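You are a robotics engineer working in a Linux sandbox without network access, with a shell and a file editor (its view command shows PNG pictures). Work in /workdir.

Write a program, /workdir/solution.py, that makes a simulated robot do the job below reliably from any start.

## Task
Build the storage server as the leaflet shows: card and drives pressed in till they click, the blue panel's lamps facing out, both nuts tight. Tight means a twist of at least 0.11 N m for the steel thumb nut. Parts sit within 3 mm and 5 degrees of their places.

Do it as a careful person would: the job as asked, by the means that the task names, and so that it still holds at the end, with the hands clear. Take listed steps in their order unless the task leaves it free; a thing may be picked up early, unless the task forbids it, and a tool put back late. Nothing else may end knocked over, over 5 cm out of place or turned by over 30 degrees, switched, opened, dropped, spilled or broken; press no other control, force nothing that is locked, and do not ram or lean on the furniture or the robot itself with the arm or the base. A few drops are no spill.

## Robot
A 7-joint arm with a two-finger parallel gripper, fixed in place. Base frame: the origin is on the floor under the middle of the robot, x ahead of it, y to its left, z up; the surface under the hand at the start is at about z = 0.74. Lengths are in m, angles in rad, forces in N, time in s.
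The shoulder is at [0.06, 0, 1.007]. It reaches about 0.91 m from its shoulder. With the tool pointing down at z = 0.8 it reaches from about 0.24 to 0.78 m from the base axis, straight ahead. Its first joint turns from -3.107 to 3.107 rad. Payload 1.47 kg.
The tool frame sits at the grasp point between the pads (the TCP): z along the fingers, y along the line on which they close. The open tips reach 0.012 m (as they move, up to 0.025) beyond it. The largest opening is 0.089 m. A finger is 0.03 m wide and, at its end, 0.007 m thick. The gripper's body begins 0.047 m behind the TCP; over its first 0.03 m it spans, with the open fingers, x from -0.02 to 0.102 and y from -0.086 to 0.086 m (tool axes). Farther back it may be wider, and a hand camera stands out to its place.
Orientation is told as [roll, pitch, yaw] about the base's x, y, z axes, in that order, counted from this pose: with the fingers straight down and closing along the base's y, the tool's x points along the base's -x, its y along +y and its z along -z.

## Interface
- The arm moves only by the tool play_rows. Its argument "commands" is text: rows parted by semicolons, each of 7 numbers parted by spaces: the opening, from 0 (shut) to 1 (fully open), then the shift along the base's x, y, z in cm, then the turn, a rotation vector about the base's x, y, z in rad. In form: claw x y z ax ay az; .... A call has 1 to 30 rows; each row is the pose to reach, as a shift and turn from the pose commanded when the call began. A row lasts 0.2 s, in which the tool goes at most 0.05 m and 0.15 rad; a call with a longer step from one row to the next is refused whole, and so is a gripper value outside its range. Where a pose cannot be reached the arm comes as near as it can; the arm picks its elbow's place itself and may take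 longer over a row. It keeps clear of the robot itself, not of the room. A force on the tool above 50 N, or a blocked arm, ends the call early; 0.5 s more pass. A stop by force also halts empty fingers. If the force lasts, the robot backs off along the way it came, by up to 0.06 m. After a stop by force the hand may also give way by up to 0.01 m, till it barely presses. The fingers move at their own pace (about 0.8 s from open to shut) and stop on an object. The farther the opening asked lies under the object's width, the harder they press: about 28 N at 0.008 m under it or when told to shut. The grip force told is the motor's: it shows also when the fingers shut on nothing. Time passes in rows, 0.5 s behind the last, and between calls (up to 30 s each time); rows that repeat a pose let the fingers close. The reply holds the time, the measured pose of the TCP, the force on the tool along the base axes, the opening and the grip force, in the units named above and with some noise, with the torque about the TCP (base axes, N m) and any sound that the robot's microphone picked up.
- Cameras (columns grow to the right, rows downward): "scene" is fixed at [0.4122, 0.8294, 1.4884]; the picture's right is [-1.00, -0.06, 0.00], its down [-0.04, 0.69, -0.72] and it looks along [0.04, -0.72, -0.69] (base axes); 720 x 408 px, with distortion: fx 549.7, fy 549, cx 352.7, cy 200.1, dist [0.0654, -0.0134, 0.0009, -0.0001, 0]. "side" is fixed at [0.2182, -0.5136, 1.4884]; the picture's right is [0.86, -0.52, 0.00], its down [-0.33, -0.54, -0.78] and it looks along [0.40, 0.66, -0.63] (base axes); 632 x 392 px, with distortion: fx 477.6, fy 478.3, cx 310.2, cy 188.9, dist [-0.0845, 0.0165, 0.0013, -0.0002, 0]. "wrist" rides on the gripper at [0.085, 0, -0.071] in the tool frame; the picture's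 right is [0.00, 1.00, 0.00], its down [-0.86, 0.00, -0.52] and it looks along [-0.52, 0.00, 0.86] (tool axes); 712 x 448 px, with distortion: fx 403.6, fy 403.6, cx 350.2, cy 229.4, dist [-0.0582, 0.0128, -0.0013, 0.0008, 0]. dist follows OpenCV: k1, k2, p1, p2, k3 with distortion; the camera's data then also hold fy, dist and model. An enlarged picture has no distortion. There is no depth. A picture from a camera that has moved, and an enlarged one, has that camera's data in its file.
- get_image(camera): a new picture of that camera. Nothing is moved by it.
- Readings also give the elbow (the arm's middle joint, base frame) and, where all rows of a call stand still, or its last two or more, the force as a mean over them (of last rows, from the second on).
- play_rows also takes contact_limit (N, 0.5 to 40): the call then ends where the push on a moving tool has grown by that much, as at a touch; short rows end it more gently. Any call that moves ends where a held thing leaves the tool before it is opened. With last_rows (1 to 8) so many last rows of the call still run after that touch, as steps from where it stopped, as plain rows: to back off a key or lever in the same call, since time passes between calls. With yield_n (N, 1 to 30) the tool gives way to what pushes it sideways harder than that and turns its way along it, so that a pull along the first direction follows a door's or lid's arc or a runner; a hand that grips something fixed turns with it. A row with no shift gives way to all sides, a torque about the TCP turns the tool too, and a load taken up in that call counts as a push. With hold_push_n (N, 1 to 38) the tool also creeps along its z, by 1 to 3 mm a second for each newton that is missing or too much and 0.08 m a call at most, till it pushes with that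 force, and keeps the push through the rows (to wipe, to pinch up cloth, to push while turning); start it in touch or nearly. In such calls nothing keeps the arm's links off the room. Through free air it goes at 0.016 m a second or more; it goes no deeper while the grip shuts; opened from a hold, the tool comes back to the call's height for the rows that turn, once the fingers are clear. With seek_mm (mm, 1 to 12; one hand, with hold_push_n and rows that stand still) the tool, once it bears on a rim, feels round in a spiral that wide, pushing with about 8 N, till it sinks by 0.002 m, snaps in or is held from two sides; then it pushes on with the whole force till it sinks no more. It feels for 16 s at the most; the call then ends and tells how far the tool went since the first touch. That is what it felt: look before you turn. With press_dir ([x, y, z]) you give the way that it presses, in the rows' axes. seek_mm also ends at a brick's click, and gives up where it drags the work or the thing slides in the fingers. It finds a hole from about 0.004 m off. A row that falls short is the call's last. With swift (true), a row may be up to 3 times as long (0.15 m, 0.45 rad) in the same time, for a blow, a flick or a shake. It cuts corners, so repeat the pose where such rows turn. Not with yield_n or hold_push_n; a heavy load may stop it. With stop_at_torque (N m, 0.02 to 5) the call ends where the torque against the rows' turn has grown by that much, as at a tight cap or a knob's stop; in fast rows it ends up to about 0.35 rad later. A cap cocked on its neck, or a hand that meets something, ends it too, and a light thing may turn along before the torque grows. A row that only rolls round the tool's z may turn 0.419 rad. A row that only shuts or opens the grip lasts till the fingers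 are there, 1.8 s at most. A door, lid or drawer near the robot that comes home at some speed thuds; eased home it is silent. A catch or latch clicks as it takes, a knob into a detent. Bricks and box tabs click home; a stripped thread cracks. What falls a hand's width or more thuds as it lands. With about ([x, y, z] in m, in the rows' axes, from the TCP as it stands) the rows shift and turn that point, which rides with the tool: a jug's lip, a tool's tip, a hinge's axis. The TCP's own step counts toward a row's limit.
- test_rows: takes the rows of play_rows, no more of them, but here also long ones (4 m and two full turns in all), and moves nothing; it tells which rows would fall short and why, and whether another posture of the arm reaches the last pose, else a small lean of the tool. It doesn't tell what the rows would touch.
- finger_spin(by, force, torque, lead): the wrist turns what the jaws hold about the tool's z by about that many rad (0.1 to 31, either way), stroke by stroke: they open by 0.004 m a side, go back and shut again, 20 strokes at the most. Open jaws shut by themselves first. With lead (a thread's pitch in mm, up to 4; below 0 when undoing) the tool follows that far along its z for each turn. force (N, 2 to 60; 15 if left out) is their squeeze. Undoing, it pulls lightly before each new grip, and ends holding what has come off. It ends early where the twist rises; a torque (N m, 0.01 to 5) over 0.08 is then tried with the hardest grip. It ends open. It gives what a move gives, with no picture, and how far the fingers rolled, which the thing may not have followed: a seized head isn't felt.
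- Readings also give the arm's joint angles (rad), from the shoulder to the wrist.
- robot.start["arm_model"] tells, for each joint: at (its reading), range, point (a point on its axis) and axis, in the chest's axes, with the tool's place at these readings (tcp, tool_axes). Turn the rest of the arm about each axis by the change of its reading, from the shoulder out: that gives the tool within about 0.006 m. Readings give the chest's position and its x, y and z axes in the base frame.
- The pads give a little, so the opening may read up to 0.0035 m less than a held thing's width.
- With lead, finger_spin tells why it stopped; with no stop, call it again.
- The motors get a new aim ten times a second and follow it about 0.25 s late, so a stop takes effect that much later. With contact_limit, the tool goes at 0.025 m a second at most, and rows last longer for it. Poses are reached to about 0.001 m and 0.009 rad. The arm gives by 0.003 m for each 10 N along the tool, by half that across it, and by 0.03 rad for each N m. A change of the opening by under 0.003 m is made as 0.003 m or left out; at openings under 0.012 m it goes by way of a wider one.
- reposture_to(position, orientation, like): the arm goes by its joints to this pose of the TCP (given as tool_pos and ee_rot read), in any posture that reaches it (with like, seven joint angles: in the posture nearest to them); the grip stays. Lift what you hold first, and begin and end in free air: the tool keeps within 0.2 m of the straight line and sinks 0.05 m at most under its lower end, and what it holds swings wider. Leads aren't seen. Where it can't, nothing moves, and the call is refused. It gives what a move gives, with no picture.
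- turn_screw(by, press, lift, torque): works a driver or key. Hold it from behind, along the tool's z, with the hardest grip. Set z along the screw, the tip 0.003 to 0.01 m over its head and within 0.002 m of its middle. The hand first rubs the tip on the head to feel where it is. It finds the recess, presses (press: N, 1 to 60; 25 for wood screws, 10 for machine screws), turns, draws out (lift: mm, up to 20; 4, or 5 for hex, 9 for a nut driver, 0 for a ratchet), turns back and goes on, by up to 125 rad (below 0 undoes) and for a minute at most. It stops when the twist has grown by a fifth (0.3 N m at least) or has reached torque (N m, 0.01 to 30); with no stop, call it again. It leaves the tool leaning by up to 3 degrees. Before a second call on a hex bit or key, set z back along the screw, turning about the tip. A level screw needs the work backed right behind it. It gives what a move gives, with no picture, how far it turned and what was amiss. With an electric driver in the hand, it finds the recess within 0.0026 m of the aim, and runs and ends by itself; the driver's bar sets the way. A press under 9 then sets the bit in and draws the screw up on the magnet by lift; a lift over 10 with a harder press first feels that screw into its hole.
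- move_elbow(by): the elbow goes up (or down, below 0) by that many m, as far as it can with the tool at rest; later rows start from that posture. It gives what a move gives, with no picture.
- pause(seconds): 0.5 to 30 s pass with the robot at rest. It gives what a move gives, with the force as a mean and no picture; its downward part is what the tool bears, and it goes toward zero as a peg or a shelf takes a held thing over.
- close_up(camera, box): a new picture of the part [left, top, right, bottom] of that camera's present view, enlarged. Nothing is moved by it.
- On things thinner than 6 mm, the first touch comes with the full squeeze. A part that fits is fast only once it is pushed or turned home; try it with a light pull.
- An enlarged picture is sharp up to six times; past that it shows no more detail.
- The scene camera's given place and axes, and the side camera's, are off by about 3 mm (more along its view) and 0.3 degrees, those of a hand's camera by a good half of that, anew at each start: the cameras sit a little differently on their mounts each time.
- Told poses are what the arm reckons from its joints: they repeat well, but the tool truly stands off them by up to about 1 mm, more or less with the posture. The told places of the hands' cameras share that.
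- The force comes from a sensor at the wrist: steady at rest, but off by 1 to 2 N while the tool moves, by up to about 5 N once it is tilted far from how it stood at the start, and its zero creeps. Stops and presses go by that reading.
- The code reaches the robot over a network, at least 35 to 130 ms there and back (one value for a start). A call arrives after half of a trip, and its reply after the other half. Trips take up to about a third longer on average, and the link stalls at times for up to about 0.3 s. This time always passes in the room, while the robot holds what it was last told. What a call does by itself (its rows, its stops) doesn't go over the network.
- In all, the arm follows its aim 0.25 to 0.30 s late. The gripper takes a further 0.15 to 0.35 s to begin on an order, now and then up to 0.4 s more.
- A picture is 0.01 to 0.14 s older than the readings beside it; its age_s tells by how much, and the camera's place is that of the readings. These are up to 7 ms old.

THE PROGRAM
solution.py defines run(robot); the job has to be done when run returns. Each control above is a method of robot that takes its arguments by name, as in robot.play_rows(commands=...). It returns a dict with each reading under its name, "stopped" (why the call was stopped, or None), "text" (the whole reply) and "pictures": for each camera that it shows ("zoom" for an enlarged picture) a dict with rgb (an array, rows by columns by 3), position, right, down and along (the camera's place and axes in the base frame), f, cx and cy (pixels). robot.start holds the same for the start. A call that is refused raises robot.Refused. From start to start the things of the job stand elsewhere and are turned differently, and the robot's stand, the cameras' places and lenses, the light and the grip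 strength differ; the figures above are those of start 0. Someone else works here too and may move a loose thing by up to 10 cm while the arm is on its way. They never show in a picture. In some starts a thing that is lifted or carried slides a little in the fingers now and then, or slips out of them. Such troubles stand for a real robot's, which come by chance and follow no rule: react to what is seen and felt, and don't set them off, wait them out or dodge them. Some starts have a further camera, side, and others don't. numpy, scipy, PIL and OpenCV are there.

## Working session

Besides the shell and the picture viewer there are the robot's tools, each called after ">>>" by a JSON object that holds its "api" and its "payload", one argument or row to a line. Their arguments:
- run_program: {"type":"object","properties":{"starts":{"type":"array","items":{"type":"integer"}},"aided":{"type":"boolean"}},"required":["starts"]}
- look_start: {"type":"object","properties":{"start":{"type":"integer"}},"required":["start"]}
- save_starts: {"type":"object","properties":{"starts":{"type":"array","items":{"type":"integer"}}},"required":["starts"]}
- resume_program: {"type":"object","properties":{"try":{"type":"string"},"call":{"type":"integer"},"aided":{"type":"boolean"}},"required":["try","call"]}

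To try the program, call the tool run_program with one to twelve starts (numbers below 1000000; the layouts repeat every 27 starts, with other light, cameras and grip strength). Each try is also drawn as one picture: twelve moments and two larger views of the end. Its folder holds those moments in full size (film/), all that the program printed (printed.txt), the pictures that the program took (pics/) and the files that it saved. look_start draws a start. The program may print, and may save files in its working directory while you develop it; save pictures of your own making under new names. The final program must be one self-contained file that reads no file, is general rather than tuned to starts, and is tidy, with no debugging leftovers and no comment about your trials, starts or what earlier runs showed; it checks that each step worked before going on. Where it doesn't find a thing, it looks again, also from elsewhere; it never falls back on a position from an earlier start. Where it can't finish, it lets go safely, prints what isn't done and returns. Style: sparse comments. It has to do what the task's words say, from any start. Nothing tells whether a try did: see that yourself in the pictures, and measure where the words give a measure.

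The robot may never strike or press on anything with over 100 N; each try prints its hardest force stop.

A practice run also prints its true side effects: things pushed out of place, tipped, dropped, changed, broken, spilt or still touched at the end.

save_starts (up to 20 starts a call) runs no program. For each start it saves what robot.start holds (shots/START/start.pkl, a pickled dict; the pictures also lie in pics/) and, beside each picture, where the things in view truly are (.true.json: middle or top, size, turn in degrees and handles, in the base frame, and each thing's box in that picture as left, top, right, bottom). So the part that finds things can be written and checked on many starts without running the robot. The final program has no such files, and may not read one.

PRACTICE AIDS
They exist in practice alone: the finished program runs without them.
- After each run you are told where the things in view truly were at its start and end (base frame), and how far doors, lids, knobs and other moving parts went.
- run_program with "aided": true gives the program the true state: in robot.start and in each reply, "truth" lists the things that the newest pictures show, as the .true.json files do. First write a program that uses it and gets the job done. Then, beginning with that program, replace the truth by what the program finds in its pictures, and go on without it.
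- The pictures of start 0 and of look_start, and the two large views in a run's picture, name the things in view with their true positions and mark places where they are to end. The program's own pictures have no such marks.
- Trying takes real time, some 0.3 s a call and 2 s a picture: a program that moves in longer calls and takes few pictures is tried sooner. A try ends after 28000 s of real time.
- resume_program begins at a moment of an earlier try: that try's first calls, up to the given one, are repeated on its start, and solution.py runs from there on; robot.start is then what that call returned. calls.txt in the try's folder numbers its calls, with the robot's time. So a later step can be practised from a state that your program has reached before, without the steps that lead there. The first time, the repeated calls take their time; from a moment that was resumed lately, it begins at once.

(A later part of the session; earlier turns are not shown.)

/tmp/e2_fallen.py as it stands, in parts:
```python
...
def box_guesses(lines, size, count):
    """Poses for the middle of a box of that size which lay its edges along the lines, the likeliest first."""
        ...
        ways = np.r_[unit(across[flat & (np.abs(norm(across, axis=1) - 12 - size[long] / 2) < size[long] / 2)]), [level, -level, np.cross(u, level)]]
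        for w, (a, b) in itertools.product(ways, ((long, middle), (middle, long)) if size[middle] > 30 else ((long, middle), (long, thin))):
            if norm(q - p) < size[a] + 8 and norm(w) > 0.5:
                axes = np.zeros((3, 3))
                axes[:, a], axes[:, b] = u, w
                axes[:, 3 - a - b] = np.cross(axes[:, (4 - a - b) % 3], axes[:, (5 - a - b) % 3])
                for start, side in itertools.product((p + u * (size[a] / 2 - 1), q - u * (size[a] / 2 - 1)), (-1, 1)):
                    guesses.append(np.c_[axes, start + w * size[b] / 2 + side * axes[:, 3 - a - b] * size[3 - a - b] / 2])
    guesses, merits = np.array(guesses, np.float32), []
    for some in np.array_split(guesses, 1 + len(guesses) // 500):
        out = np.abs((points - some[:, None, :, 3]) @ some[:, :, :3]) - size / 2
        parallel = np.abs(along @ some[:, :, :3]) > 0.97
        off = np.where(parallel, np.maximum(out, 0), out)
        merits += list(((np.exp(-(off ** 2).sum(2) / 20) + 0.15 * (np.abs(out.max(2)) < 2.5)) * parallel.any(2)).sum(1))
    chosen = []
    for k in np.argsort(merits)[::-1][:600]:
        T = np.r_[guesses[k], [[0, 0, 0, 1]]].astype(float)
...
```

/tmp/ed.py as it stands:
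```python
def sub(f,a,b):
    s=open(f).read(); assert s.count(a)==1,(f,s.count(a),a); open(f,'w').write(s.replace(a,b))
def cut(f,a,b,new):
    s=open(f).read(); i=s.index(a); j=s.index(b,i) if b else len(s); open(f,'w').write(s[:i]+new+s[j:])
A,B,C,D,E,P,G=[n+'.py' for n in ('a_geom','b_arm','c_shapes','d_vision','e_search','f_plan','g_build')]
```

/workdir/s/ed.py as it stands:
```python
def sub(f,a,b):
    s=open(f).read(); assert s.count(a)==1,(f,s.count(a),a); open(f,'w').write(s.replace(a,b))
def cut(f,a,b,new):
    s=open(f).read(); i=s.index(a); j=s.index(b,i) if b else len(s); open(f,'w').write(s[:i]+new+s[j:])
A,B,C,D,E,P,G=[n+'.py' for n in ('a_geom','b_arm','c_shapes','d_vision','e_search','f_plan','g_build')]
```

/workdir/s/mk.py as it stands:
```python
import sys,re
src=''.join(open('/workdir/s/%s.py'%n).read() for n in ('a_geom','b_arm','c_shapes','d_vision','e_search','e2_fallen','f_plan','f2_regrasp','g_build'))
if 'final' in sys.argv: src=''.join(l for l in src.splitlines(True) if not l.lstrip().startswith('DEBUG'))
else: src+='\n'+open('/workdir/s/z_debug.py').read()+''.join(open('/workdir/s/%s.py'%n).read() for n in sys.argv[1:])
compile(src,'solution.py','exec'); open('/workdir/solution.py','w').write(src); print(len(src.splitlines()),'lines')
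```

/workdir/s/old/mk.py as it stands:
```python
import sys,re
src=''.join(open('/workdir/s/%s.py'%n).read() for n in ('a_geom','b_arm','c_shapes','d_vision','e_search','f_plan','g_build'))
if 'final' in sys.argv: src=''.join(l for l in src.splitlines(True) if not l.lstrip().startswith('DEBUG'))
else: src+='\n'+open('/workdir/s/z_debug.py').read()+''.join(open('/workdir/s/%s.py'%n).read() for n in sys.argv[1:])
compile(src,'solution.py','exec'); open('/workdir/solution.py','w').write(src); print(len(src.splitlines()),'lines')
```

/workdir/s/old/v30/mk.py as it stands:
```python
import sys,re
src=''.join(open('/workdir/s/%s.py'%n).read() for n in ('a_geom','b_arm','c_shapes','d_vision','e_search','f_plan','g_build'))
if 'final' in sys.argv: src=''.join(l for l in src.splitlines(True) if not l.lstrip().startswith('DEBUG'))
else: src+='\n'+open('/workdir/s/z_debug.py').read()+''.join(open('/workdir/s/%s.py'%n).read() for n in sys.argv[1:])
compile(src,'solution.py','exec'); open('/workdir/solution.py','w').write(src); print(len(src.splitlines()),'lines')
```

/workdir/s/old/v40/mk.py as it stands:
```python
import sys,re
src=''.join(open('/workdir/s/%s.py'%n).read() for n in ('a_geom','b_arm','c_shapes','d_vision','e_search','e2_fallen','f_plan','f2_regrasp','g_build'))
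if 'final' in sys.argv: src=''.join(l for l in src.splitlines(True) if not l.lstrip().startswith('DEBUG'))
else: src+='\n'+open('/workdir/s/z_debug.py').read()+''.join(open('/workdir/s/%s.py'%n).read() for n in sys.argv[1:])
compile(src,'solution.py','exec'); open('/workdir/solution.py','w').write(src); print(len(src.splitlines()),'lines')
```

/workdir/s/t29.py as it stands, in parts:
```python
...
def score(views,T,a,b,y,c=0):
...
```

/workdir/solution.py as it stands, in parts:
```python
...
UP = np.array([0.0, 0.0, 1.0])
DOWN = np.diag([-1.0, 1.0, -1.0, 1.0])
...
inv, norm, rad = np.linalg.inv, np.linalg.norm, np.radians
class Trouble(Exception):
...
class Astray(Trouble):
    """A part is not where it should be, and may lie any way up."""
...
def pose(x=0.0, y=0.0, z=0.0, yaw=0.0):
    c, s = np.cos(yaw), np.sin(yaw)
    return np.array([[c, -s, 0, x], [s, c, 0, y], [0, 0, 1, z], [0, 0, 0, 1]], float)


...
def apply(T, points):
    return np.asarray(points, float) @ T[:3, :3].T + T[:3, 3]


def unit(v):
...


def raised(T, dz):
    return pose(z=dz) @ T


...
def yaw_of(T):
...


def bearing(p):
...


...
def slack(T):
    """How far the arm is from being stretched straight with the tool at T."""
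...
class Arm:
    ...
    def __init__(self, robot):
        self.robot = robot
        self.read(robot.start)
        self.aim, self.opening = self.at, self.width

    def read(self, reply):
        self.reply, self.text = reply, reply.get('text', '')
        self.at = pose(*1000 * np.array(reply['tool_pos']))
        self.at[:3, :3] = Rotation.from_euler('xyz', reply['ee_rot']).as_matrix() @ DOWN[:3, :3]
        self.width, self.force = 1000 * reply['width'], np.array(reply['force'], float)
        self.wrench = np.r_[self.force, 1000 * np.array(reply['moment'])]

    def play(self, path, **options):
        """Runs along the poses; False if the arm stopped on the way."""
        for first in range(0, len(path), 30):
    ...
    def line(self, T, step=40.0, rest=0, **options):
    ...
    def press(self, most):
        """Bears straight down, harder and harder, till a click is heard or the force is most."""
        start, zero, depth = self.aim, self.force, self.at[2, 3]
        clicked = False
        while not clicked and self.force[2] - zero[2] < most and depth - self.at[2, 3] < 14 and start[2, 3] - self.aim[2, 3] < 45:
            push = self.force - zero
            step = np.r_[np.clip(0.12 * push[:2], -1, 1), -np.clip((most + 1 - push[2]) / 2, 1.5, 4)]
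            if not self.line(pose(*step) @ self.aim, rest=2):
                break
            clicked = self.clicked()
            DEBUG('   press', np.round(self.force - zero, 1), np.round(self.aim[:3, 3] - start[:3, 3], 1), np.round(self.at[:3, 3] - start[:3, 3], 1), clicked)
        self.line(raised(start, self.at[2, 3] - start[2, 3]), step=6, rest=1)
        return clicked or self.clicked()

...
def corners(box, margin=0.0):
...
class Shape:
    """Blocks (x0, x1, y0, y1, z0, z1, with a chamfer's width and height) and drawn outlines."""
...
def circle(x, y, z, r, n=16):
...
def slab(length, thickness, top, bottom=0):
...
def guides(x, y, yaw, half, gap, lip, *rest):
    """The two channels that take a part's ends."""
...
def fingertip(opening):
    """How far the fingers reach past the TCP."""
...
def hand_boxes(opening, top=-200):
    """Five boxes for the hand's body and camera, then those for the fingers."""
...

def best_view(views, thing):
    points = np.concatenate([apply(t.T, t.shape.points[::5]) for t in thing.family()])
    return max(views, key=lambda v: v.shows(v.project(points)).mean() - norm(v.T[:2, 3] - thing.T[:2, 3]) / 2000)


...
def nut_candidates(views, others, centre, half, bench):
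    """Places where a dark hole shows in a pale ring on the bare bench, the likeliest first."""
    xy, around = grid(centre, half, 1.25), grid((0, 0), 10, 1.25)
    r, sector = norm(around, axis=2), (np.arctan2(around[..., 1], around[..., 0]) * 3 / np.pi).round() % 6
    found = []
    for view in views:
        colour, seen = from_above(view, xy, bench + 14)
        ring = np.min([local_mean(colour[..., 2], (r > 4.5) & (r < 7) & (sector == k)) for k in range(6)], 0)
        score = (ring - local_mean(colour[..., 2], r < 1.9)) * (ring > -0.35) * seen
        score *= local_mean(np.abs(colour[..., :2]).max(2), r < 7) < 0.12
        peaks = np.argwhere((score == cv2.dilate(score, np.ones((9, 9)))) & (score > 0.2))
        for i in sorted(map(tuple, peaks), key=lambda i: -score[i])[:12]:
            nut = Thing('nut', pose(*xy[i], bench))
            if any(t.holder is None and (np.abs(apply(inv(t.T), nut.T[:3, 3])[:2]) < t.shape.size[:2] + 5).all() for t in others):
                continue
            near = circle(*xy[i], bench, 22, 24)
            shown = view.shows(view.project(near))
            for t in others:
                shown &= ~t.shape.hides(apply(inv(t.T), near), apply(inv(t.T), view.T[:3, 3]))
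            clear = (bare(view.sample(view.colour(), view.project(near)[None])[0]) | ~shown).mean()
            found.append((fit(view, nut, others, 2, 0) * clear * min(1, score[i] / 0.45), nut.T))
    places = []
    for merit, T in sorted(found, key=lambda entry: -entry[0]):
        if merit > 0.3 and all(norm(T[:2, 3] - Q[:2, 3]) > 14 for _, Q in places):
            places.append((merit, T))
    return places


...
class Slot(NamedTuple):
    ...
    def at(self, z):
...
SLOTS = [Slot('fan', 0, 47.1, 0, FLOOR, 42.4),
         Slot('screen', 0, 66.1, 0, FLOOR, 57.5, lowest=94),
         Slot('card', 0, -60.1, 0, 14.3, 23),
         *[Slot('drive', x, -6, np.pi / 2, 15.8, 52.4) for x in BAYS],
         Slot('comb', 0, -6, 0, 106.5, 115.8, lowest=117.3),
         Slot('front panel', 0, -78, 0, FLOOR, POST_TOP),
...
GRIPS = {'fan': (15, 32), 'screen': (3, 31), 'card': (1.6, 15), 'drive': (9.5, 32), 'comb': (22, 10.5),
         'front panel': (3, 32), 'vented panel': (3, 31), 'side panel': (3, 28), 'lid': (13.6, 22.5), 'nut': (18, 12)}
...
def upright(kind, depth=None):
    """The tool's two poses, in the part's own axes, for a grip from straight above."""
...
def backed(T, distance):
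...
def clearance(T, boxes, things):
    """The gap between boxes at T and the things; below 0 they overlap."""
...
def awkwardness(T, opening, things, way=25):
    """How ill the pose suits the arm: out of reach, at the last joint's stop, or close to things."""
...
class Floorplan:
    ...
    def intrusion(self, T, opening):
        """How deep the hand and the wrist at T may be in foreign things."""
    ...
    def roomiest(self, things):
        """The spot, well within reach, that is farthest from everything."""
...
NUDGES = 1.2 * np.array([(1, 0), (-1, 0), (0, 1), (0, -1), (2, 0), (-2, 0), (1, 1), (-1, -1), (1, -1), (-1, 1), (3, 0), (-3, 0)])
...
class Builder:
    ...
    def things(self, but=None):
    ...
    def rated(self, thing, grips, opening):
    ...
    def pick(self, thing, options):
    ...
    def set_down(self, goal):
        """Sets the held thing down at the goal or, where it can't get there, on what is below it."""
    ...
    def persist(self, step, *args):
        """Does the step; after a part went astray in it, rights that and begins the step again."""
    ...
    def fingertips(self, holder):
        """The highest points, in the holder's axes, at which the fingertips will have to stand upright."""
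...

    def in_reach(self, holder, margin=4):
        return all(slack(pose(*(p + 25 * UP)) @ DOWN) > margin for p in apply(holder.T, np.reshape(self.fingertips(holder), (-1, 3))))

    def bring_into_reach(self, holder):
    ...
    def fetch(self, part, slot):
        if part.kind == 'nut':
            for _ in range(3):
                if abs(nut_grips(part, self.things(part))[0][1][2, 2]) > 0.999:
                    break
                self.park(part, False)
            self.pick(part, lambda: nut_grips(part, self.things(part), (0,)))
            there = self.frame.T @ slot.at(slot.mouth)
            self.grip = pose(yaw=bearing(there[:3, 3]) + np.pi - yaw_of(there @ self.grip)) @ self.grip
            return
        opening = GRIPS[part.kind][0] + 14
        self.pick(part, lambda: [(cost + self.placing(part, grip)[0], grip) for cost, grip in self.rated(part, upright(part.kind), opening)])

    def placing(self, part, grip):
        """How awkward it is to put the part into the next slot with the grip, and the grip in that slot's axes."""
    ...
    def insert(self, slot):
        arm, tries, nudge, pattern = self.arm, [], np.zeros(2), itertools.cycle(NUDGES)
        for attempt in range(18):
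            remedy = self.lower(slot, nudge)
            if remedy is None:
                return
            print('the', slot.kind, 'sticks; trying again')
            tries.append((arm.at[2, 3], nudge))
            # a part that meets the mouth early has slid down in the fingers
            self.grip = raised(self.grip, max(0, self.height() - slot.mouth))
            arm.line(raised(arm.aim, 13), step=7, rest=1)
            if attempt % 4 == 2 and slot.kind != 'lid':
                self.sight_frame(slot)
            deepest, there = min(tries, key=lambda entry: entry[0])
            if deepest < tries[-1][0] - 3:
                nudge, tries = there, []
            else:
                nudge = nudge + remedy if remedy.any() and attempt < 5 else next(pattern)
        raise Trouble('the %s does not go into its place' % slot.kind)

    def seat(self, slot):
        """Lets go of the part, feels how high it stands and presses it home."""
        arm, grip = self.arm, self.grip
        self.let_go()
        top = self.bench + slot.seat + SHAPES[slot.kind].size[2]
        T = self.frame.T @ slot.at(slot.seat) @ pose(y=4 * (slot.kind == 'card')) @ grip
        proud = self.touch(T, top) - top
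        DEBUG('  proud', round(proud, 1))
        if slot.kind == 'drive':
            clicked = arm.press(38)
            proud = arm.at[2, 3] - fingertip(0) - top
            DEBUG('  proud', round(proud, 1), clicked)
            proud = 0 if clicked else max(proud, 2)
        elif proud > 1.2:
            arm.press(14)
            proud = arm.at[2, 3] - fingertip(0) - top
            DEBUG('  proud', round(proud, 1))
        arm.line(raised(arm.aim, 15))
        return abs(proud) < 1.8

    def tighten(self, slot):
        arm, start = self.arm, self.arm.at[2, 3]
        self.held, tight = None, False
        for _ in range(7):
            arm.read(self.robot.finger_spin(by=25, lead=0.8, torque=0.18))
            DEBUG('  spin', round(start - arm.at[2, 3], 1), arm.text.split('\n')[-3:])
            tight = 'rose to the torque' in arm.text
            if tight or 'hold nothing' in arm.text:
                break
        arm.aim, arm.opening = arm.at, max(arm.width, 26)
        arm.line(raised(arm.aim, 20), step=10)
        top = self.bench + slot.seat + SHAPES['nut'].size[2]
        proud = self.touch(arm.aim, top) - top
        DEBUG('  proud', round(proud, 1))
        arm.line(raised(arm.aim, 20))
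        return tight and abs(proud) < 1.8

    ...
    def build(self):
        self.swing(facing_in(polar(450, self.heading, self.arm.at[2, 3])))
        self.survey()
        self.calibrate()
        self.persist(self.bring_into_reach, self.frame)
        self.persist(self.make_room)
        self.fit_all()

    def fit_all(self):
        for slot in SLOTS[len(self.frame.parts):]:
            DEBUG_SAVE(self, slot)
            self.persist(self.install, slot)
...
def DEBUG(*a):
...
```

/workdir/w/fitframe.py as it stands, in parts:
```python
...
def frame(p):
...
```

```bash
cd /workdir/s; python3 - <<'E'
exec(open('ed.py').read())
sub(B,"""        self.robot = robot
        self.read(robot.start)""","""        self.robot, self.clicked = robot, False
        self.read(robot.start)""")
sub(B,"""        self.wrench = np.r_[self.force, 1000 * np.array(reply['moment'])]
""","""        self.wrench = np.r_[self.force, 1000 * np.array(reply['moment'])]
        self.clicked |= any(line.startswith('heard') and ('snap' in line or 'click' in line) for line in self.text.split('\\n'))
""")
cut(B,"""        clicked = False
        while not clicked""",None,"""        while not self.clicked and depth - self.at[2, 3] < 14 and start[2, 3] - self.aim[2, 3] < 45:
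            push = self.force - zero
            step = np.r_[np.clip(0.12 * push[:2], -1, 1), -np.clip((most + 1 - push[2]) / 2, 1.5, 4)]
            if push[2] >= most or not self.line(pose(*step) @ self.aim, rest=2):
                break
            DEBUG('   press', np.round(self.force - zero, 1), np.round(self.aim[:3, 3] - start[:3, 3], 1), np.round(self.at[:3, 3] - start[:3, 3], 1), self.clicked)
        self.line(raised(start, self.at[2, 3] - start[2, 3]), step=6, rest=1)
        return self.clicked
""")
cut(G,"""        if slot.kind == 'drive':
            clicked = arm.press(38)""","""    def tighten""","""        latching = slot.kind in ('card', 'drive')
        if not arm.clicked and (latching or proud > 1.2):
            arm.press(38 if latching and proud < 6 else 14)
            proud = arm.at[2, 3] - fingertip(0) - top
            DEBUG('  proud', round(proud, 1), arm.clicked)
        arm.line(raised(arm.aim, 15))
        return arm.clicked if slot.kind == 'drive' else abs(proud) < 1.8

""")
sub(G,"""        arm, tries, nudge, pattern = self.arm, [], np.zeros(2), itertools.cycle(NUDGES)
        for attempt in range(18):""","""        arm, tries, nudge, pattern = self.arm, [], np.zeros(2), itertools.cycle(NUDGES)
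        arm.clicked = False
        for attempt in range(18):""")
sub(G,"""        raise Trouble('the %s does not go into its place' % slot.kind)
""","""        part, spot = self.held, self.floorplan.roomiest(self.roots)
        self.set_down(pose(*spot, self.bench, bearing(spot) + np.pi - yaw_of(self.grip)))
        raise Astray(part, 'does not go in as it is held')
""")
sub('e2_fallen.py',"""    guesses, merits = np.array(guesses, np.float32), []""","""    guesses, merits = np.array(guesses, np.float32).reshape(-1, 3, 4), []""")
E
cat > x_test.py <<'E'

_lower=Builder.lower; left={0:18,3:18,7:18,12:18,13:18}
def lower(b,slot,nudge):
    i=len(b.frame.parts)
    if left.get(i):
        left[i]-=1; b.arm.line(raised(b.arm.aim,-13)); return np.zeros(2)
    return _lower(b,slot,nudge)
Builder.lower=lower
_p=print
def print(*a,**k):
    if 'sticks; trying again' not in a: _p(*a,**k)
E
python3 mk.py x_test; python3 - <<'E'
exec(open('/workdir/solution.py').read())
print(box_guesses(np.array([[[0,0,0],[170,0,0.]]]),np.array([80,15,80.]),5))
E
rm -f /workdir/s/debug.txt
```

```text
2136 lines
[]
```

>>> {"api": "run_program", "payload": {
  "starts": [7,21]
}}

```text
start 7: the program ran to its end; ended at 1901 s after 865 calls; force stops 0; side effects: none; picture: runs/055_start7/film.png
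truly, at the start (base frame, m): server frame middle [0.667, 0.038, 0.807], turned -76.0 degrees; server fan middle [0.744, 0.309, 0.788], turned -92.0 degrees; dust screen middle [0.74, 0.215, 0.796], turned -92.0 degrees; drive comb middle [0.478, 0.257, 0.748], turned 84.0 degrees; front panel middle [0.705, -0.165, 0.803], turned -89.0 degrees; vented panel middle [0.742, -0.164, 0.803], turned -89.0 degrees; side panel middle [0.779, -0.163, 0.803], turned -89.0 degrees; side panel middle [0.816, -0.162, 0.803], turned -89.0 degrees; server lid middle [0.577, -0.171, 0.754], turned 6.0 degrees; hard drive middle [0.645, 0.331, 0.798], turned -92.0 degrees; hard drive middle [0.643, 0.287, 0.798], turned -92.0 degrees; hard drive middle [0.641, 0.244, 0.798], turned -92.0 degrees; hard drive middle [0.639, 0.2, 0.798], turned -92.0 degrees; controller card middle [0.548, 0.269, 0.777], turned -92.0 degrees; steel thumb nut middle [0.54, 0.025, 0.747], turned -170.0 degrees; steel thumb nut middle [0.452, 0.072, 0.747], turned -147.0 degrees
truly, at the end (base frame, m): server frame middle [0.649, 0.04, 0.807], turned -76.0 degrees; server fan middle [0.695, 0.051, 0.792], turned -76.0 degrees; dust screen middle [0.713, 0.056, 0.8], turned -76.0 degrees; drive comb middle [0.642, 0.039, 0.854], turned -76.0 degrees; front panel middle [0.574, 0.022, 0.807], turned -76.0 degrees; vented panel middle [0.725, 0.059, 0.807], turned -76.0 degrees; side panel middle [0.664, -0.018, 0.807], turned -166.0 degrees; side panel middle [0.636, 0.098, 0.807], turned -166.0 degrees; server lid middle [0.65, 0.04, 0.878], turned 104.0 degrees; hard drive middle [0.652, 0.003, 0.806], turned -76.0 degrees; hard drive middle [0.647, 0.027, 0.806], turned -76.0 degrees; hard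 drive middle [0.641, 0.05, 0.806], turned -76.0 degrees; hard drive middle [0.635, 0.073, 0.806], turned -76.0 degrees; controller card middle [0.588, 0.025, 0.784], turned -76.0 degrees; steel thumb nut middle [0.74, 0.0, 0.874], turned -94.0 degrees; steel thumb nut middle [0.559, 0.08, 0.874], turned 13.0 degrees
the fan does not go in as it is held
the drive does not go in as it is held
the comb does not go in as it is held
the lid does not go in as it is held
the nut does not go in as it is held
the server is built
END 15 1900.7

start 21: the program ran to its end; ended at 1889 s after 867 calls; force stops 0; side effects: none; picture: runs/055_start21/film.png
truly, at the start (base frame, m): server frame middle [0.705, 0.087, 0.807], turned -83.0 degrees; server fan middle [0.703, 0.357, 0.788], turned -81.0 degrees; dust screen middle [0.717, 0.264, 0.796], turned -81.0 degrees; drive comb middle [0.48, 0.06, 0.748], turned 8.0 degrees; front panel middle [0.702, -0.126, 0.803], turned -90.0 degrees; vented panel middle [0.739, -0.126, 0.803], turned -90.0 degrees; side panel middle [0.776, -0.126, 0.803], turned -90.0 degrees; side panel middle [0.813, -0.126, 0.803], turned -90.0 degrees; server lid middle [0.584, -0.101, 0.754], turned 6.0 degrees; hard drive middle [0.601, 0.361, 0.798], turned -81.0 degrees; hard drive middle [0.608, 0.317, 0.798], turned -81.0 degrees; hard drive middle [0.614, 0.274, 0.798], turned -81.0 degrees; hard drive middle [0.621, 0.23, 0.798], turned -81.0 degrees; controller card middle [0.518, 0.281, 0.777], turned -81.0 degrees; steel thumb nut middle [0.573, 0.044, 0.747], turned 61.0 degrees; steel thumb nut middle [0.528, 0.107, 0.747], turned -86.0 degrees
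truly, at the end (base frame, m): server frame middle [0.645, 0.093, 0.807], turned -83.0 degrees; server fan middle [0.692, 0.098, 0.792], turned -83.0 degrees; dust screen middle [0.71, 0.101, 0.8], turned -83.0 degrees; drive comb middle [0.639, 0.091, 0.854], turned -83.0 degrees; front panel middle [0.567, 0.083, 0.807], turned -83.0 degrees; vented panel middle [0.722, 0.102, 0.807], turned -83.0 degrees; side panel middle [0.653, 0.033, 0.807], turned -173.0 degrees; side panel middle [0.638, 0.152, 0.807], turned -173.0 degrees; server lid middle [0.645, 0.092, 0.878], turned 97.0 degrees; hard drive middle [0.643, 0.056, 0.806], turned -83.0 degrees; hard drive middle [0.64, 0.08, 0.806], turned -83.0 degrees; hard drive middle [0.637, 0.104, 0.806], turned -83.0 degrees; hard drive middle [0.634, 0.128, 0.806], turned -83.0 degrees; controller card middle [0.582, 0.085, 0.784], turned -83.0 degrees; steel thumb nut middle [0.56, 0.143, 0.874], turned 6.0 degrees; steel thumb nut middle [0.73, 0.043, 0.874], turned -43.0 degrees
the fan does not go in as it is held
the drive does not go in as it is held
the comb does not go in as it is held
the lid does not go in as it is held
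looking for the nut
the nut does not go in as it is held
the server is built
END 15 1889.2
```

```bash
cd /workdir/s; mkdir -p old/v56; cp [a-g]*_*.py old/v56/; python3 mk.py final; python3 -m pyflakes /workdir/solution.py 2>&1 | head; python3 - <<'E'
import ast,re,collections
src=open('/workdir/solution.py').read(); tree=ast.parse(src)
names=collections.Counter(re.findall(r'[A-Za-z_]\w*',src))
for n in ast.walk(tree):
    if isinstance(n,(ast.FunctionDef,ast.ClassDef)) and names[n.name]<2: print('unused def',n.name)
    if isinstance(n,ast.FunctionDef):
        st={x.id for x in ast.walk(n) if isinstance(x,ast.Name) and isinstance(x.ctx,ast.Store)}|{a.arg for a in n.args.args}
        ld={x.id for x in ast.walk(n) if isinstance(x,ast.Name) and isinstance(x.ctx,ast.Load)}
        u=st-ld-{'_','self'}
        if u: print(n.name,'unused',u)
for n in tree.body:
    if isinstance(n,ast.Assign):
        for x in ast.walk(n.targets[0]):
            if isinstance(x,ast.Name) and names[x.id]<2: print('unused const',x.id)
attrs=collections.Counter(x.attr for x in ast.walk(tree) if isinstance(x,ast.Attribute) and isinstance(x.ctx,ast.Load))
print({x.attr for x in ast.walk(tree) if isinstance(x,ast.Attribute) and isinstance(x.ctx,ast.Store) and not attrs[x.attr]})
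print(sorted(collections.Counter(len(l)//10*10 for l in src.splitlines()).items()))
print(re.findall(r'\n\n\n\n',src).__len__())
E
grep -n "#" /workdir/solution.py; grep -n "print(\|open(\|DEBUG\|pickle" /workdir/solution.py; awk 'length>130 {print FILENAME": "NR": "length}' /workdir/solution.py | wc -l
```

```text
2066 lines
python3.13: No module named pyflakes
tighten unused {'start'}
set()
[(0, 346), (10, 117), (20, 289), (30, 228), (40, 198), (50, 185), (60, 150), (70, 130), (80, 121), (90, 101), (100, 83), (110, 66), (120, 29), (130, 15), (140, 7), (150, 1)]
1
28:# ---------------------------------------------------------------- geometry
124:# ---------------------------------------------------------------- the arm
213:        # errors below the arm's smallest step cannot be corrected
236:# ---------------------------------------------------------------- shapes of the things
401:# with the details that tell which way round a fallen part lies
453:# ---------------------------------------------------------------- pictures
653:# ---------------------------------------------------------------- finding things
782:# ---------------------------------------------------------------- finding a part that has fallen
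979:# ---------------------------------------------------------------- planning
1011:# width between the fingers, and how far below the top the fingertips go
1120:        # foreign things are taken to rise steeply from their outlines
1191:# ---------------------------------------------------------------- planning how to right a fallen part
1217:        # gripped askew, a lying nut turns square to the fingers
1257:                    # a small thing may have to be let go a little above the bench
1324:# ---------------------------------------------------------------- the job
1354:    # moving
1413:    # looking
1537:    # gripping
1577:            # fingers that miss a wide thing would reach farther as they shut
1627:    # fallen parts
1729:                # it may be wedged askew in a pair of guides
1757:    # sliding the holders into reach
1826:    # fitting the parts
1868:        # the lid, which has some play, hides most of the frame
1953:            # a part that meets the mouth early has slid down in the fingers
1477:        print('looking for the', thing.kind)
1586:        print('missed the', thing.kind)
1688:                print(trouble)
1753:                print(trouble)
1951:            print('the', slot.kind, 'sticks; trying again')
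2016:        print('the comb may not be quite in its place')
2062:        print('the server is built')
2065:        print('stopped:', trouble, '- not done:', ', '.join(slot.kind for slot in SLOTS[done:]) or 'the last step')
21
```

```bash
cd /workdir/s; awk 'length>130 {print NR": "$0}' /workdir/solution.py
```

```text
296:          'panel rack': [(kind, 0, 37 * i - 55.5, 0) for i, kind in enumerate(('front panel', 'vented panel', 'side panel', 'side panel'))]}
311:         blocks += [(x - 24, x + 24, y - 3.7, y + 3.7, 7.5, 14.5)] if part == 'card' else guides(x, y, yaw, half + 0.5, gap + 0.3, 8, 7.5, top)
333:     shape = Shape([slab(12, 12, 13.5)], [circle(0, 0, 14, 2.8, 12), circle(0, 0, 14, 8.3, 28), circle(0, 0, 0, 8.8, 28)], edged=False)
349:     'lid': Shape([slab(170, 134, 3), slab(89.2, 13.6, 27.5, 20), (-44.6, -32.6, -6.8, 6.8, 3, 20), (32.6, 44.6, -6.8, 6.8, 3, 20)],
375:     face = np.array([p for a, b in teeth for p in ((a, 11, 9.3), (a, 11, 4.3), (a + 2, 9, 0), (b - 2, 9, 0), (b, 11, 4.3), (b, 11, 9.3))])
387:         flanks = np.concatenate([circle(0, 0, z, r, 24) for z, r in ((1, 6.3), (3, 6.3), (5, 8.9), (7, 8.9), (9, 8.9), (11, 8.9), (13, 8.9))])
787:     found = [cv2.createLineSegmentDetector(scale=1).detect(np.clip(c, 0, 255).astype(np.uint8))[0] for c in (1.4 * g - 50, r - b + 128)]
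810:         ends = views[a].T[:3, 3] + rays[:, None] * ((planes @ base)[:, None] / np.einsum('iek,jk->ije', rays, planes + 1e-9))[..., None]
842:         ways = np.r_[unit(across[flat & (np.abs(norm(across, axis=1) - 12 - size[long] / 2) < size[long] / 2)]), [level, -level, np.cross(u, level)]]
843:         for w, (a, b) in itertools.product(ways, ((long, middle), (middle, long)) if size[middle] > 30 else ((long, middle), (long, thin))):
901:         peaks += [(score[i, j], *xy[i, j], level) for i, j in np.argwhere((score == cv2.dilate(score, np.ones((9, 9)))) & (score > 0.17))]
938:             yield from (T @ pose(*box.mean(0) + shift) @ Q @ pose(*-box.mean(0)) for shift in set(itertools.product(*zip(spare, -spare))))
1132:         points = apply(T, np.concatenate([corners(box) for box in hand_boxes(opening, -120)] + [circle(0, 0, z, 50) for z in (-180, -250)]))
1291:     return max(awkwardness(T, opening, []), awkwardness(backed(T, 10), opening, things)) + floorplan.intrusion(T, opening) + folded
1304:     return thing.T[2, 2] > 0.98 and np.abs(base[:, 2] - bench).max() < 2.5 and clearance(raised(thing.T, -3), thing.shape.boxes, things) > -0.5
1316:             goals = [(min(p.cost for p in proper_grips(thing.kind, T, things, floorplan)), T) for T in shelves(thing, plan.goal, racks)]
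1423:             picture = self.robot.close_up(camera='wrist', box=np.r_[middle - quarter, middle + quarter].tolist())['pictures']['zoom']
1779:         return all(slack(pose(*(p + 25 * UP)) @ DOWN) > margin for p in apply(holder.T, np.reshape(self.fingertips(holder), (-1, 3))))
1814:             arm.line(pose(*shift * (1 + (4 if holder is self.frame else 1) / norm(shift))) @ arm.aim, step=4, contact_limit=28 if holder is self.frame else 12)
1847:         self.pick(part, lambda: [(cost + self.placing(part, grip)[0], grip) for cost, grip in self.rated(part, upright(part.kind), opening)])
1854:         return min(((awkwardness(there @ grip, opening, self.things(part)), grip) for grip in grips), key=lambda option: option[0])
```

```bash
cd /workdir/s; python3 - <<'E'
exec(open('ed.py').read())
F2,E2='f2_regrasp.py','e2_fallen.py'
sub(C,"""         'panel rack': [(kind, 0, 37 * i - 55.5, 0) for i, kind in enumerate(('front panel', 'vented panel', 'side panel', 'side panel'))]}""",
"""         'panel rack': [('front panel', 0, -55.5, 0), ('vented panel', 0, -18.5, 0),
                        ('side panel', 0, 18.5, 0), ('side panel', 0, 55.5, 0)]}""")
sub(C,"""        blocks += [(x - 24, x + 24, y - 3.7, y + 3.7, 7.5, 14.5)] if part == 'card' else guides(x, y, yaw, half + 0.5, gap + 0.3, 8, 7.5, top)
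""","""        if part == 'card':
            blocks.append((x - 24, x + 24, y - 3.7, y + 3.7, 7.5, 14.5))
        else:
            blocks += guides(x, y, yaw, half + 0.5, gap + 0.3, 8, 7.5, top)
""")
sub(C,"""    shape = Shape([slab(12, 12, 13.5)], [circle(0, 0, 14, 2.8, 12), circle(0, 0, 14, 8.3, 28), circle(0, 0, 0, 8.8, 28)], edged=False)
""","""    rims = [circle(0, 0, 14, 2.8, 12), circle(0, 0, 14, 8.3, 28), circle(0, 0, 0, 8.8, 28)]
    shape = Shape([slab(12, 12, 13.5)], rims, edged=False)
""")
sub(C,"""slab(89.2, 13.6, 27.5, 20), (-44.6""","""slab(89.2, 13.6, 27.5, 20),
                  (-44.6""")
sub(C,"""    face = np.array([p for a, b in teeth for p in ((a, 11, 9.3)""","""    face = np.array([p for a, b in teeth
                     for p in ((a, 11, 9.3)""")
sub(C,"""[circle(0, 0, z, r, 24) for z, r in ((1, 6.3), (3, 6.3), (5, 8.9), (7, 8.9), (9, 8.9), (11, 8.9), (13, 8.9))]""","""[circle(0, 0, z, 8.9 if z > 4 else 6.3, 24) for z in range(1, 14, 2)]""")
sub(E2,"""    found = [cv2.createLineSegmentDetector(scale=1).detect(np.clip(c, 0, 255).astype(np.uint8))[0] for c in (1.4 * g - 50, r - b + 128)]
""","""    pictures = [np.clip(c, 0, 255).astype(np.uint8) for c in (1.4 * g - 50, r - b + 128)]
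    found = [cv2.createLineSegmentDetector(scale=1).detect(picture)[0] for picture in pictures]
""")
sub(E2,"""        ends = views[a].T[:3, 3] + rays[:, None] * ((planes @ base)[:, None] / np.einsum('iek,jk->ije', rays, planes + 1e-9))[..., None]
""","""        depths = (planes @ base)[:, None] / np.einsum('iek,jk->ije', rays, planes + 1e-9)
        ends = views[a].T[:3, 3] + rays[:, None] * depths[..., None]
""")
sub(E2,"""        ways = np.r_[unit(across[flat & (np.abs(norm(across, axis=1) - 12 - size[long] / 2) < size[long] / 2)]), [level, -level, np.cross(u, level)]]
        for w, (a, b) in itertools.product(ways, ((long, middle), (middle, long)) if size[middle] > 30 else ((long, middle), (long, thin))):
""","""        near = np.abs(norm(across, axis=1) - 12 - size[long] / 2) < size[long] / 2
        ways = np.r_[unit(across[flat & near]), [level, -level, np.cross(u, level)]]
        for w, (a, b) in itertools.product(ways, ((long, middle), (middle, long) if size[middle] > 30 else (long, thin))):
""")
sub(E2,"""        peaks += [(score[i, j], *xy[i, j], level) for i, j in np.argwhere((score == cv2.dilate(score, np.ones((9, 9)))) & (score > 0.17))]
""","""        peaks += [(score[i], *xy[i], level) for i in summits(score, 0.17)]
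""")
sub(E,"""        peaks = np.argwhere((score == cv2.dilate(score, np.ones((9, 9)))) & (score > 0.2))
        for i in sorted(map(tuple, peaks), key=lambda i: -score[i])[:12]:""","""        for i in sorted(summits(score, 0.2), key=lambda i: -score[i])[:12]:""")
sub(E,"""def best_view(""","""def summits(score, least):
    return map(tuple, np.argwhere((score == cv2.dilate(score, np.ones((9, 9)))) & (score > least)))


def best_view(""")
sub(E2,"""            yield from (T @ pose(*box.mean(0) + shift) @ Q @ pose(*-box.mean(0)) for shift in set(itertools.product(*zip(spare, -spare))))
""","""            for shift in set(itertools.product(*zip(spare, -spare))):
                yield T @ pose(*box.mean(0) + shift) @ Q @ pose(*-box.mean(0))
""")
sub(P,"""        points = apply(T, np.concatenate([corners(box) for box in hand_boxes(opening, -120)] + [circle(0, 0, z, 50) for z in (-180, -250)]))
""","""        wrist = [circle(0, 0, z, 50) for z in (-180, -250)]
        points = apply(T, np.concatenate([corners(box) for box in hand_boxes(opening, -120)] + wrist))
""")
sub(F2,"""    return max(awkwardness(T, opening, []), awkwardness(backed(T, 10), opening, things)) + floorplan.intrusion(T, opening) + folded
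""","""    awkward = max(awkwardness(T, opening, []), awkwardness(backed(T, 10), opening, things))
    return awkward + floorplan.intrusion(T, opening) + folded
""")
sub(F2,"""    return thing.T[2, 2] > 0.98 and np.abs(base[:, 2] - bench).max() < 2.5 and clearance(raised(thing.T, -3), thing.shape.boxes, things) > -0.5
""","""    level = thing.T[2, 2] > 0.98 and np.abs(base[:, 2] - bench).max() < 2.5
    return level and clearance(raised(thing.T, -3), thing.shape.boxes, things) > -0.5
""")
sub(F2,"""floorplan)), T) for T in shelves""","""floorplan)), T)
                     for T in shelves""")
sub(G,"""            picture = self.robot.close_up(camera='wrist', box=np.r_[middle - quarter, middle + quarter].tolist())['pictures']['zoom']
""","""            box = np.r_[middle - quarter, middle + quarter].tolist()
            picture = self.robot.close_up(camera='wrist', box=box)['pictures']['zoom']
""")
sub(G,"""    def in_reach(self, holder, margin=4):
        return all(slack(pose(*(p + 25 * UP)) @ DOWN) > margin for p in apply(holder.T, np.reshape(self.fingertips(holder), (-1, 3))))
""","""    def in_reach(self, holder):
        return all(slack(pose(*(apply(holder.T, p) + 25 * UP)) @ DOWN) > 4 for p in self.fingertips(holder))
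""")
sub(G,"""            arm.line(pose(*shift * (1 + (4 if holder is self.frame else 1) / norm(shift))) @ arm.aim, step=4, contact_limit=28 if holder is self.frame else 12)
""","""            lag, limit = (4, 28) if holder is self.frame else (1, 12)
            arm.line(pose(*shift + lag * unit(shift)) @ arm.aim, step=4, contact_limit=limit)
""")
sub(G,"""        opening = GRIPS[part.kind][0] + 14
        self.pick(part, lambda: [(cost + self.placing(part, grip)[0], grip) for cost, grip in self.rated(part, upright(part.kind), opening)])
""","""        self.pick(part, lambda: [(cost + self.placing(part, grip)[0], grip)
                                 for cost, grip in self.rated(part, upright(part.kind), GRIPS[part.kind][0] + 14)])
""")
sub(G,"""        return min(((awkwardness(there @ grip, opening, self.things(part)), grip) for grip in grips), key=lambda option: option[0])
""","""        options = [(awkwardness(there @ grip, opening, self.things(part)), grip) for grip in grips]
        return min(options, key=lambda option: option[0])
""")
sub(G,"""        arm, start = self.arm, self.arm.at[2, 3]
        self.held, tight = None, False
""","""        arm, self.held = self.arm, None
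""")
sub(G,"DEBUG('  spin', round(start - arm.at[2, 3], 1), ","DEBUG('  spin', ")
sub(G,"""        self.persist(self.make_room)
        self.fit_all()

    def fit_all(self):
        for slot in SLOTS[len(self.frame.parts):]:
""","""        self.persist(self.make_room)
        for slot in SLOTS:
""")
s=open(P).read(); open(P,'w').write(s.rstrip('\n')+'\n\n')
E
python3 mk.py final; grep -n "in_reach" /workdir/solution.py; python3 - <<'E'
import re,numpy as np,types
src=open('/workdir/solution.py').read()
print(len(re.findall(r'\n\n\n\n',src)), max(map(len,src.splitlines())))
new={};exec(src,new)
old_src=''.join(open('/workdir/s/old/v56/%s.py'%n).read() for n in ('a_geom','b_arm','c_shapes','d_vision','e_search','e2_fallen','f_plan','f2_regrasp','g_build'))
old={};exec(old_src,old)
for tab in ('SHAPES','MARKED'):
    for k in new[tab]:
        assert np.allclose(new[tab][k].points,old[tab][k].points) and np.allclose(new[tab][k].boxes,old[tab][k].boxes),k
print(new['STOCK']==old['STOCK'])
rng=np.random.default_rng(0); L=rng.uniform(0,80,(12,2,3))
for size in ([80,15,80.],[100,22,15.]):
    print(np.allclose(new['box_guesses'](L,np.array(size),5),old['box_guesses'](L,np.array(size),5)))
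for k in ('comb','card','fan'):
    print(np.allclose(list(new['ways_round'](k,np.eye(4))),list(old['ways_round'](k,np.eye(4)))))
E
grep -n -B3 -A1 "^# ------" /workdir/solution.py | grep -v "^--" | head -80
```

```text
2083 lines
1797:    def in_reach(self, holder):
1802:            if self.in_reach(holder):
1 130
True
True
True
True
True
True
25-        self.thing = thing
26-
27-
28:# ---------------------------------------------------------------- geometry
29-
121-    return Q
122-
123-
124:# ---------------------------------------------------------------- the arm
125-
233-        self.line(raised(start, self.at[2, 3] - start[2, 3]), step=6, rest=1)
234-        return self.clicked
235-
236:# ---------------------------------------------------------------- shapes of the things
237-
457-    return thing
458-
459-
460:# ---------------------------------------------------------------- pictures
461-
657-    return moved[6:]
658-
659-
660:# ---------------------------------------------------------------- finding things
661-
789-    return places
790-
791-
792:# ---------------------------------------------------------------- finding a part that has fallen
793-
990-    best = ranked(views, thing, others, guesses + [thing.T], (6, 4, 3, 2))[:4]
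991-    return ranked(views, thing, others, [Q for _, T in best for Q in ways_round(thing.kind, T)], (5, 3, 2))
992-
993:# ---------------------------------------------------------------- planning
994-
1203-
1204-
1205-
1206:# ---------------------------------------------------------------- planning how to right a fallen part
1207-
1339-            best = min(best, total)
1340-            yield plan._replace(cost=total, goal=T)
1341-
1342:# ---------------------------------------------------------------- the job
1343-
```

```bash
cd /workdir/s; python3 - <<'E'
s=open('mk.py').read()
s=s.replace("compile(src,","src=re.sub(r'\\n+(# -{20})',r'\\n\\n\\n\\1',src)\ncompile(src,")
open('mk.py','w').write(s)
E
python3 mk.py final; cp /workdir/solution.py old/final1.py; md5sum /workdir/solution.py; sed -n 1,30p /workdir/solution.py; tail -32 /workdir/solution.py
```

```text
2085 lines
c0209419bed5943f1d2c8d5d639d8ec6  /workdir/solution.py
"""Builds the storage server. Lengths are in mm and poses are 4 x 4 matrices in the base frame."""
import contextlib
import itertools
from typing import NamedTuple

import cv2
import numpy as np
from scipy.spatial.transform import Rotation

UP = np.array([0.0, 0.0, 1.0])
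DOWN = np.diag([-1.0, 1.0, -1.0, 1.0])
SHOULDER = np.array([60.0, 0.0, 1007.0])
inv, norm, rad = np.linalg.inv, np.linalg.norm, np.radians


class Trouble(Exception):
    pass


class Astray(Trouble):
    """A part is not where it should be, and may lie any way up."""

    def __init__(self, thing, reason):
        super().__init__('the %s %s' % (thing.kind, reason))
        self.thing = thing


# ---------------------------------------------------------------- geometry

def pose(x=0.0, y=0.0, z=0.0, yaw=0.0):
        part.T = self.frame.T @ slot.at(slot.seat)
        if not home:
            raise Astray(part, 'is not fully home')
        part.fallen = False
        part.attach(self.frame, slot.at(slot.seat))

    def build(self):
        self.swing(facing_in(polar(450, self.heading, self.arm.at[2, 3])))
        self.survey()
        self.calibrate()
        self.persist(self.bring_into_reach, self.frame)
        self.persist(self.make_room)
        for slot in SLOTS:
            self.persist(self.install, slot)

    def withdraw(self):
        arm = self.arm
        if self.held:
            arm.line(raised(arm.aim, -200), step=5, contact_limit=4)
            self.let_go()
        self.move(facing_in(polar(450, bearing(arm.aim[:3, 3]), self.bench + 330)))


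def run(robot):
    builder = Builder(robot)
    try:
        builder.build()
        print('the server is built')
    except (Trouble, robot.Refused) as trouble:
        done = len(builder.frame.parts) if builder.frame else 0
        print('stopped:', trouble, '- not done:', ', '.join(slot.kind for slot in SLOTS[done:]) or 'the last step')
    builder.withdraw()
```

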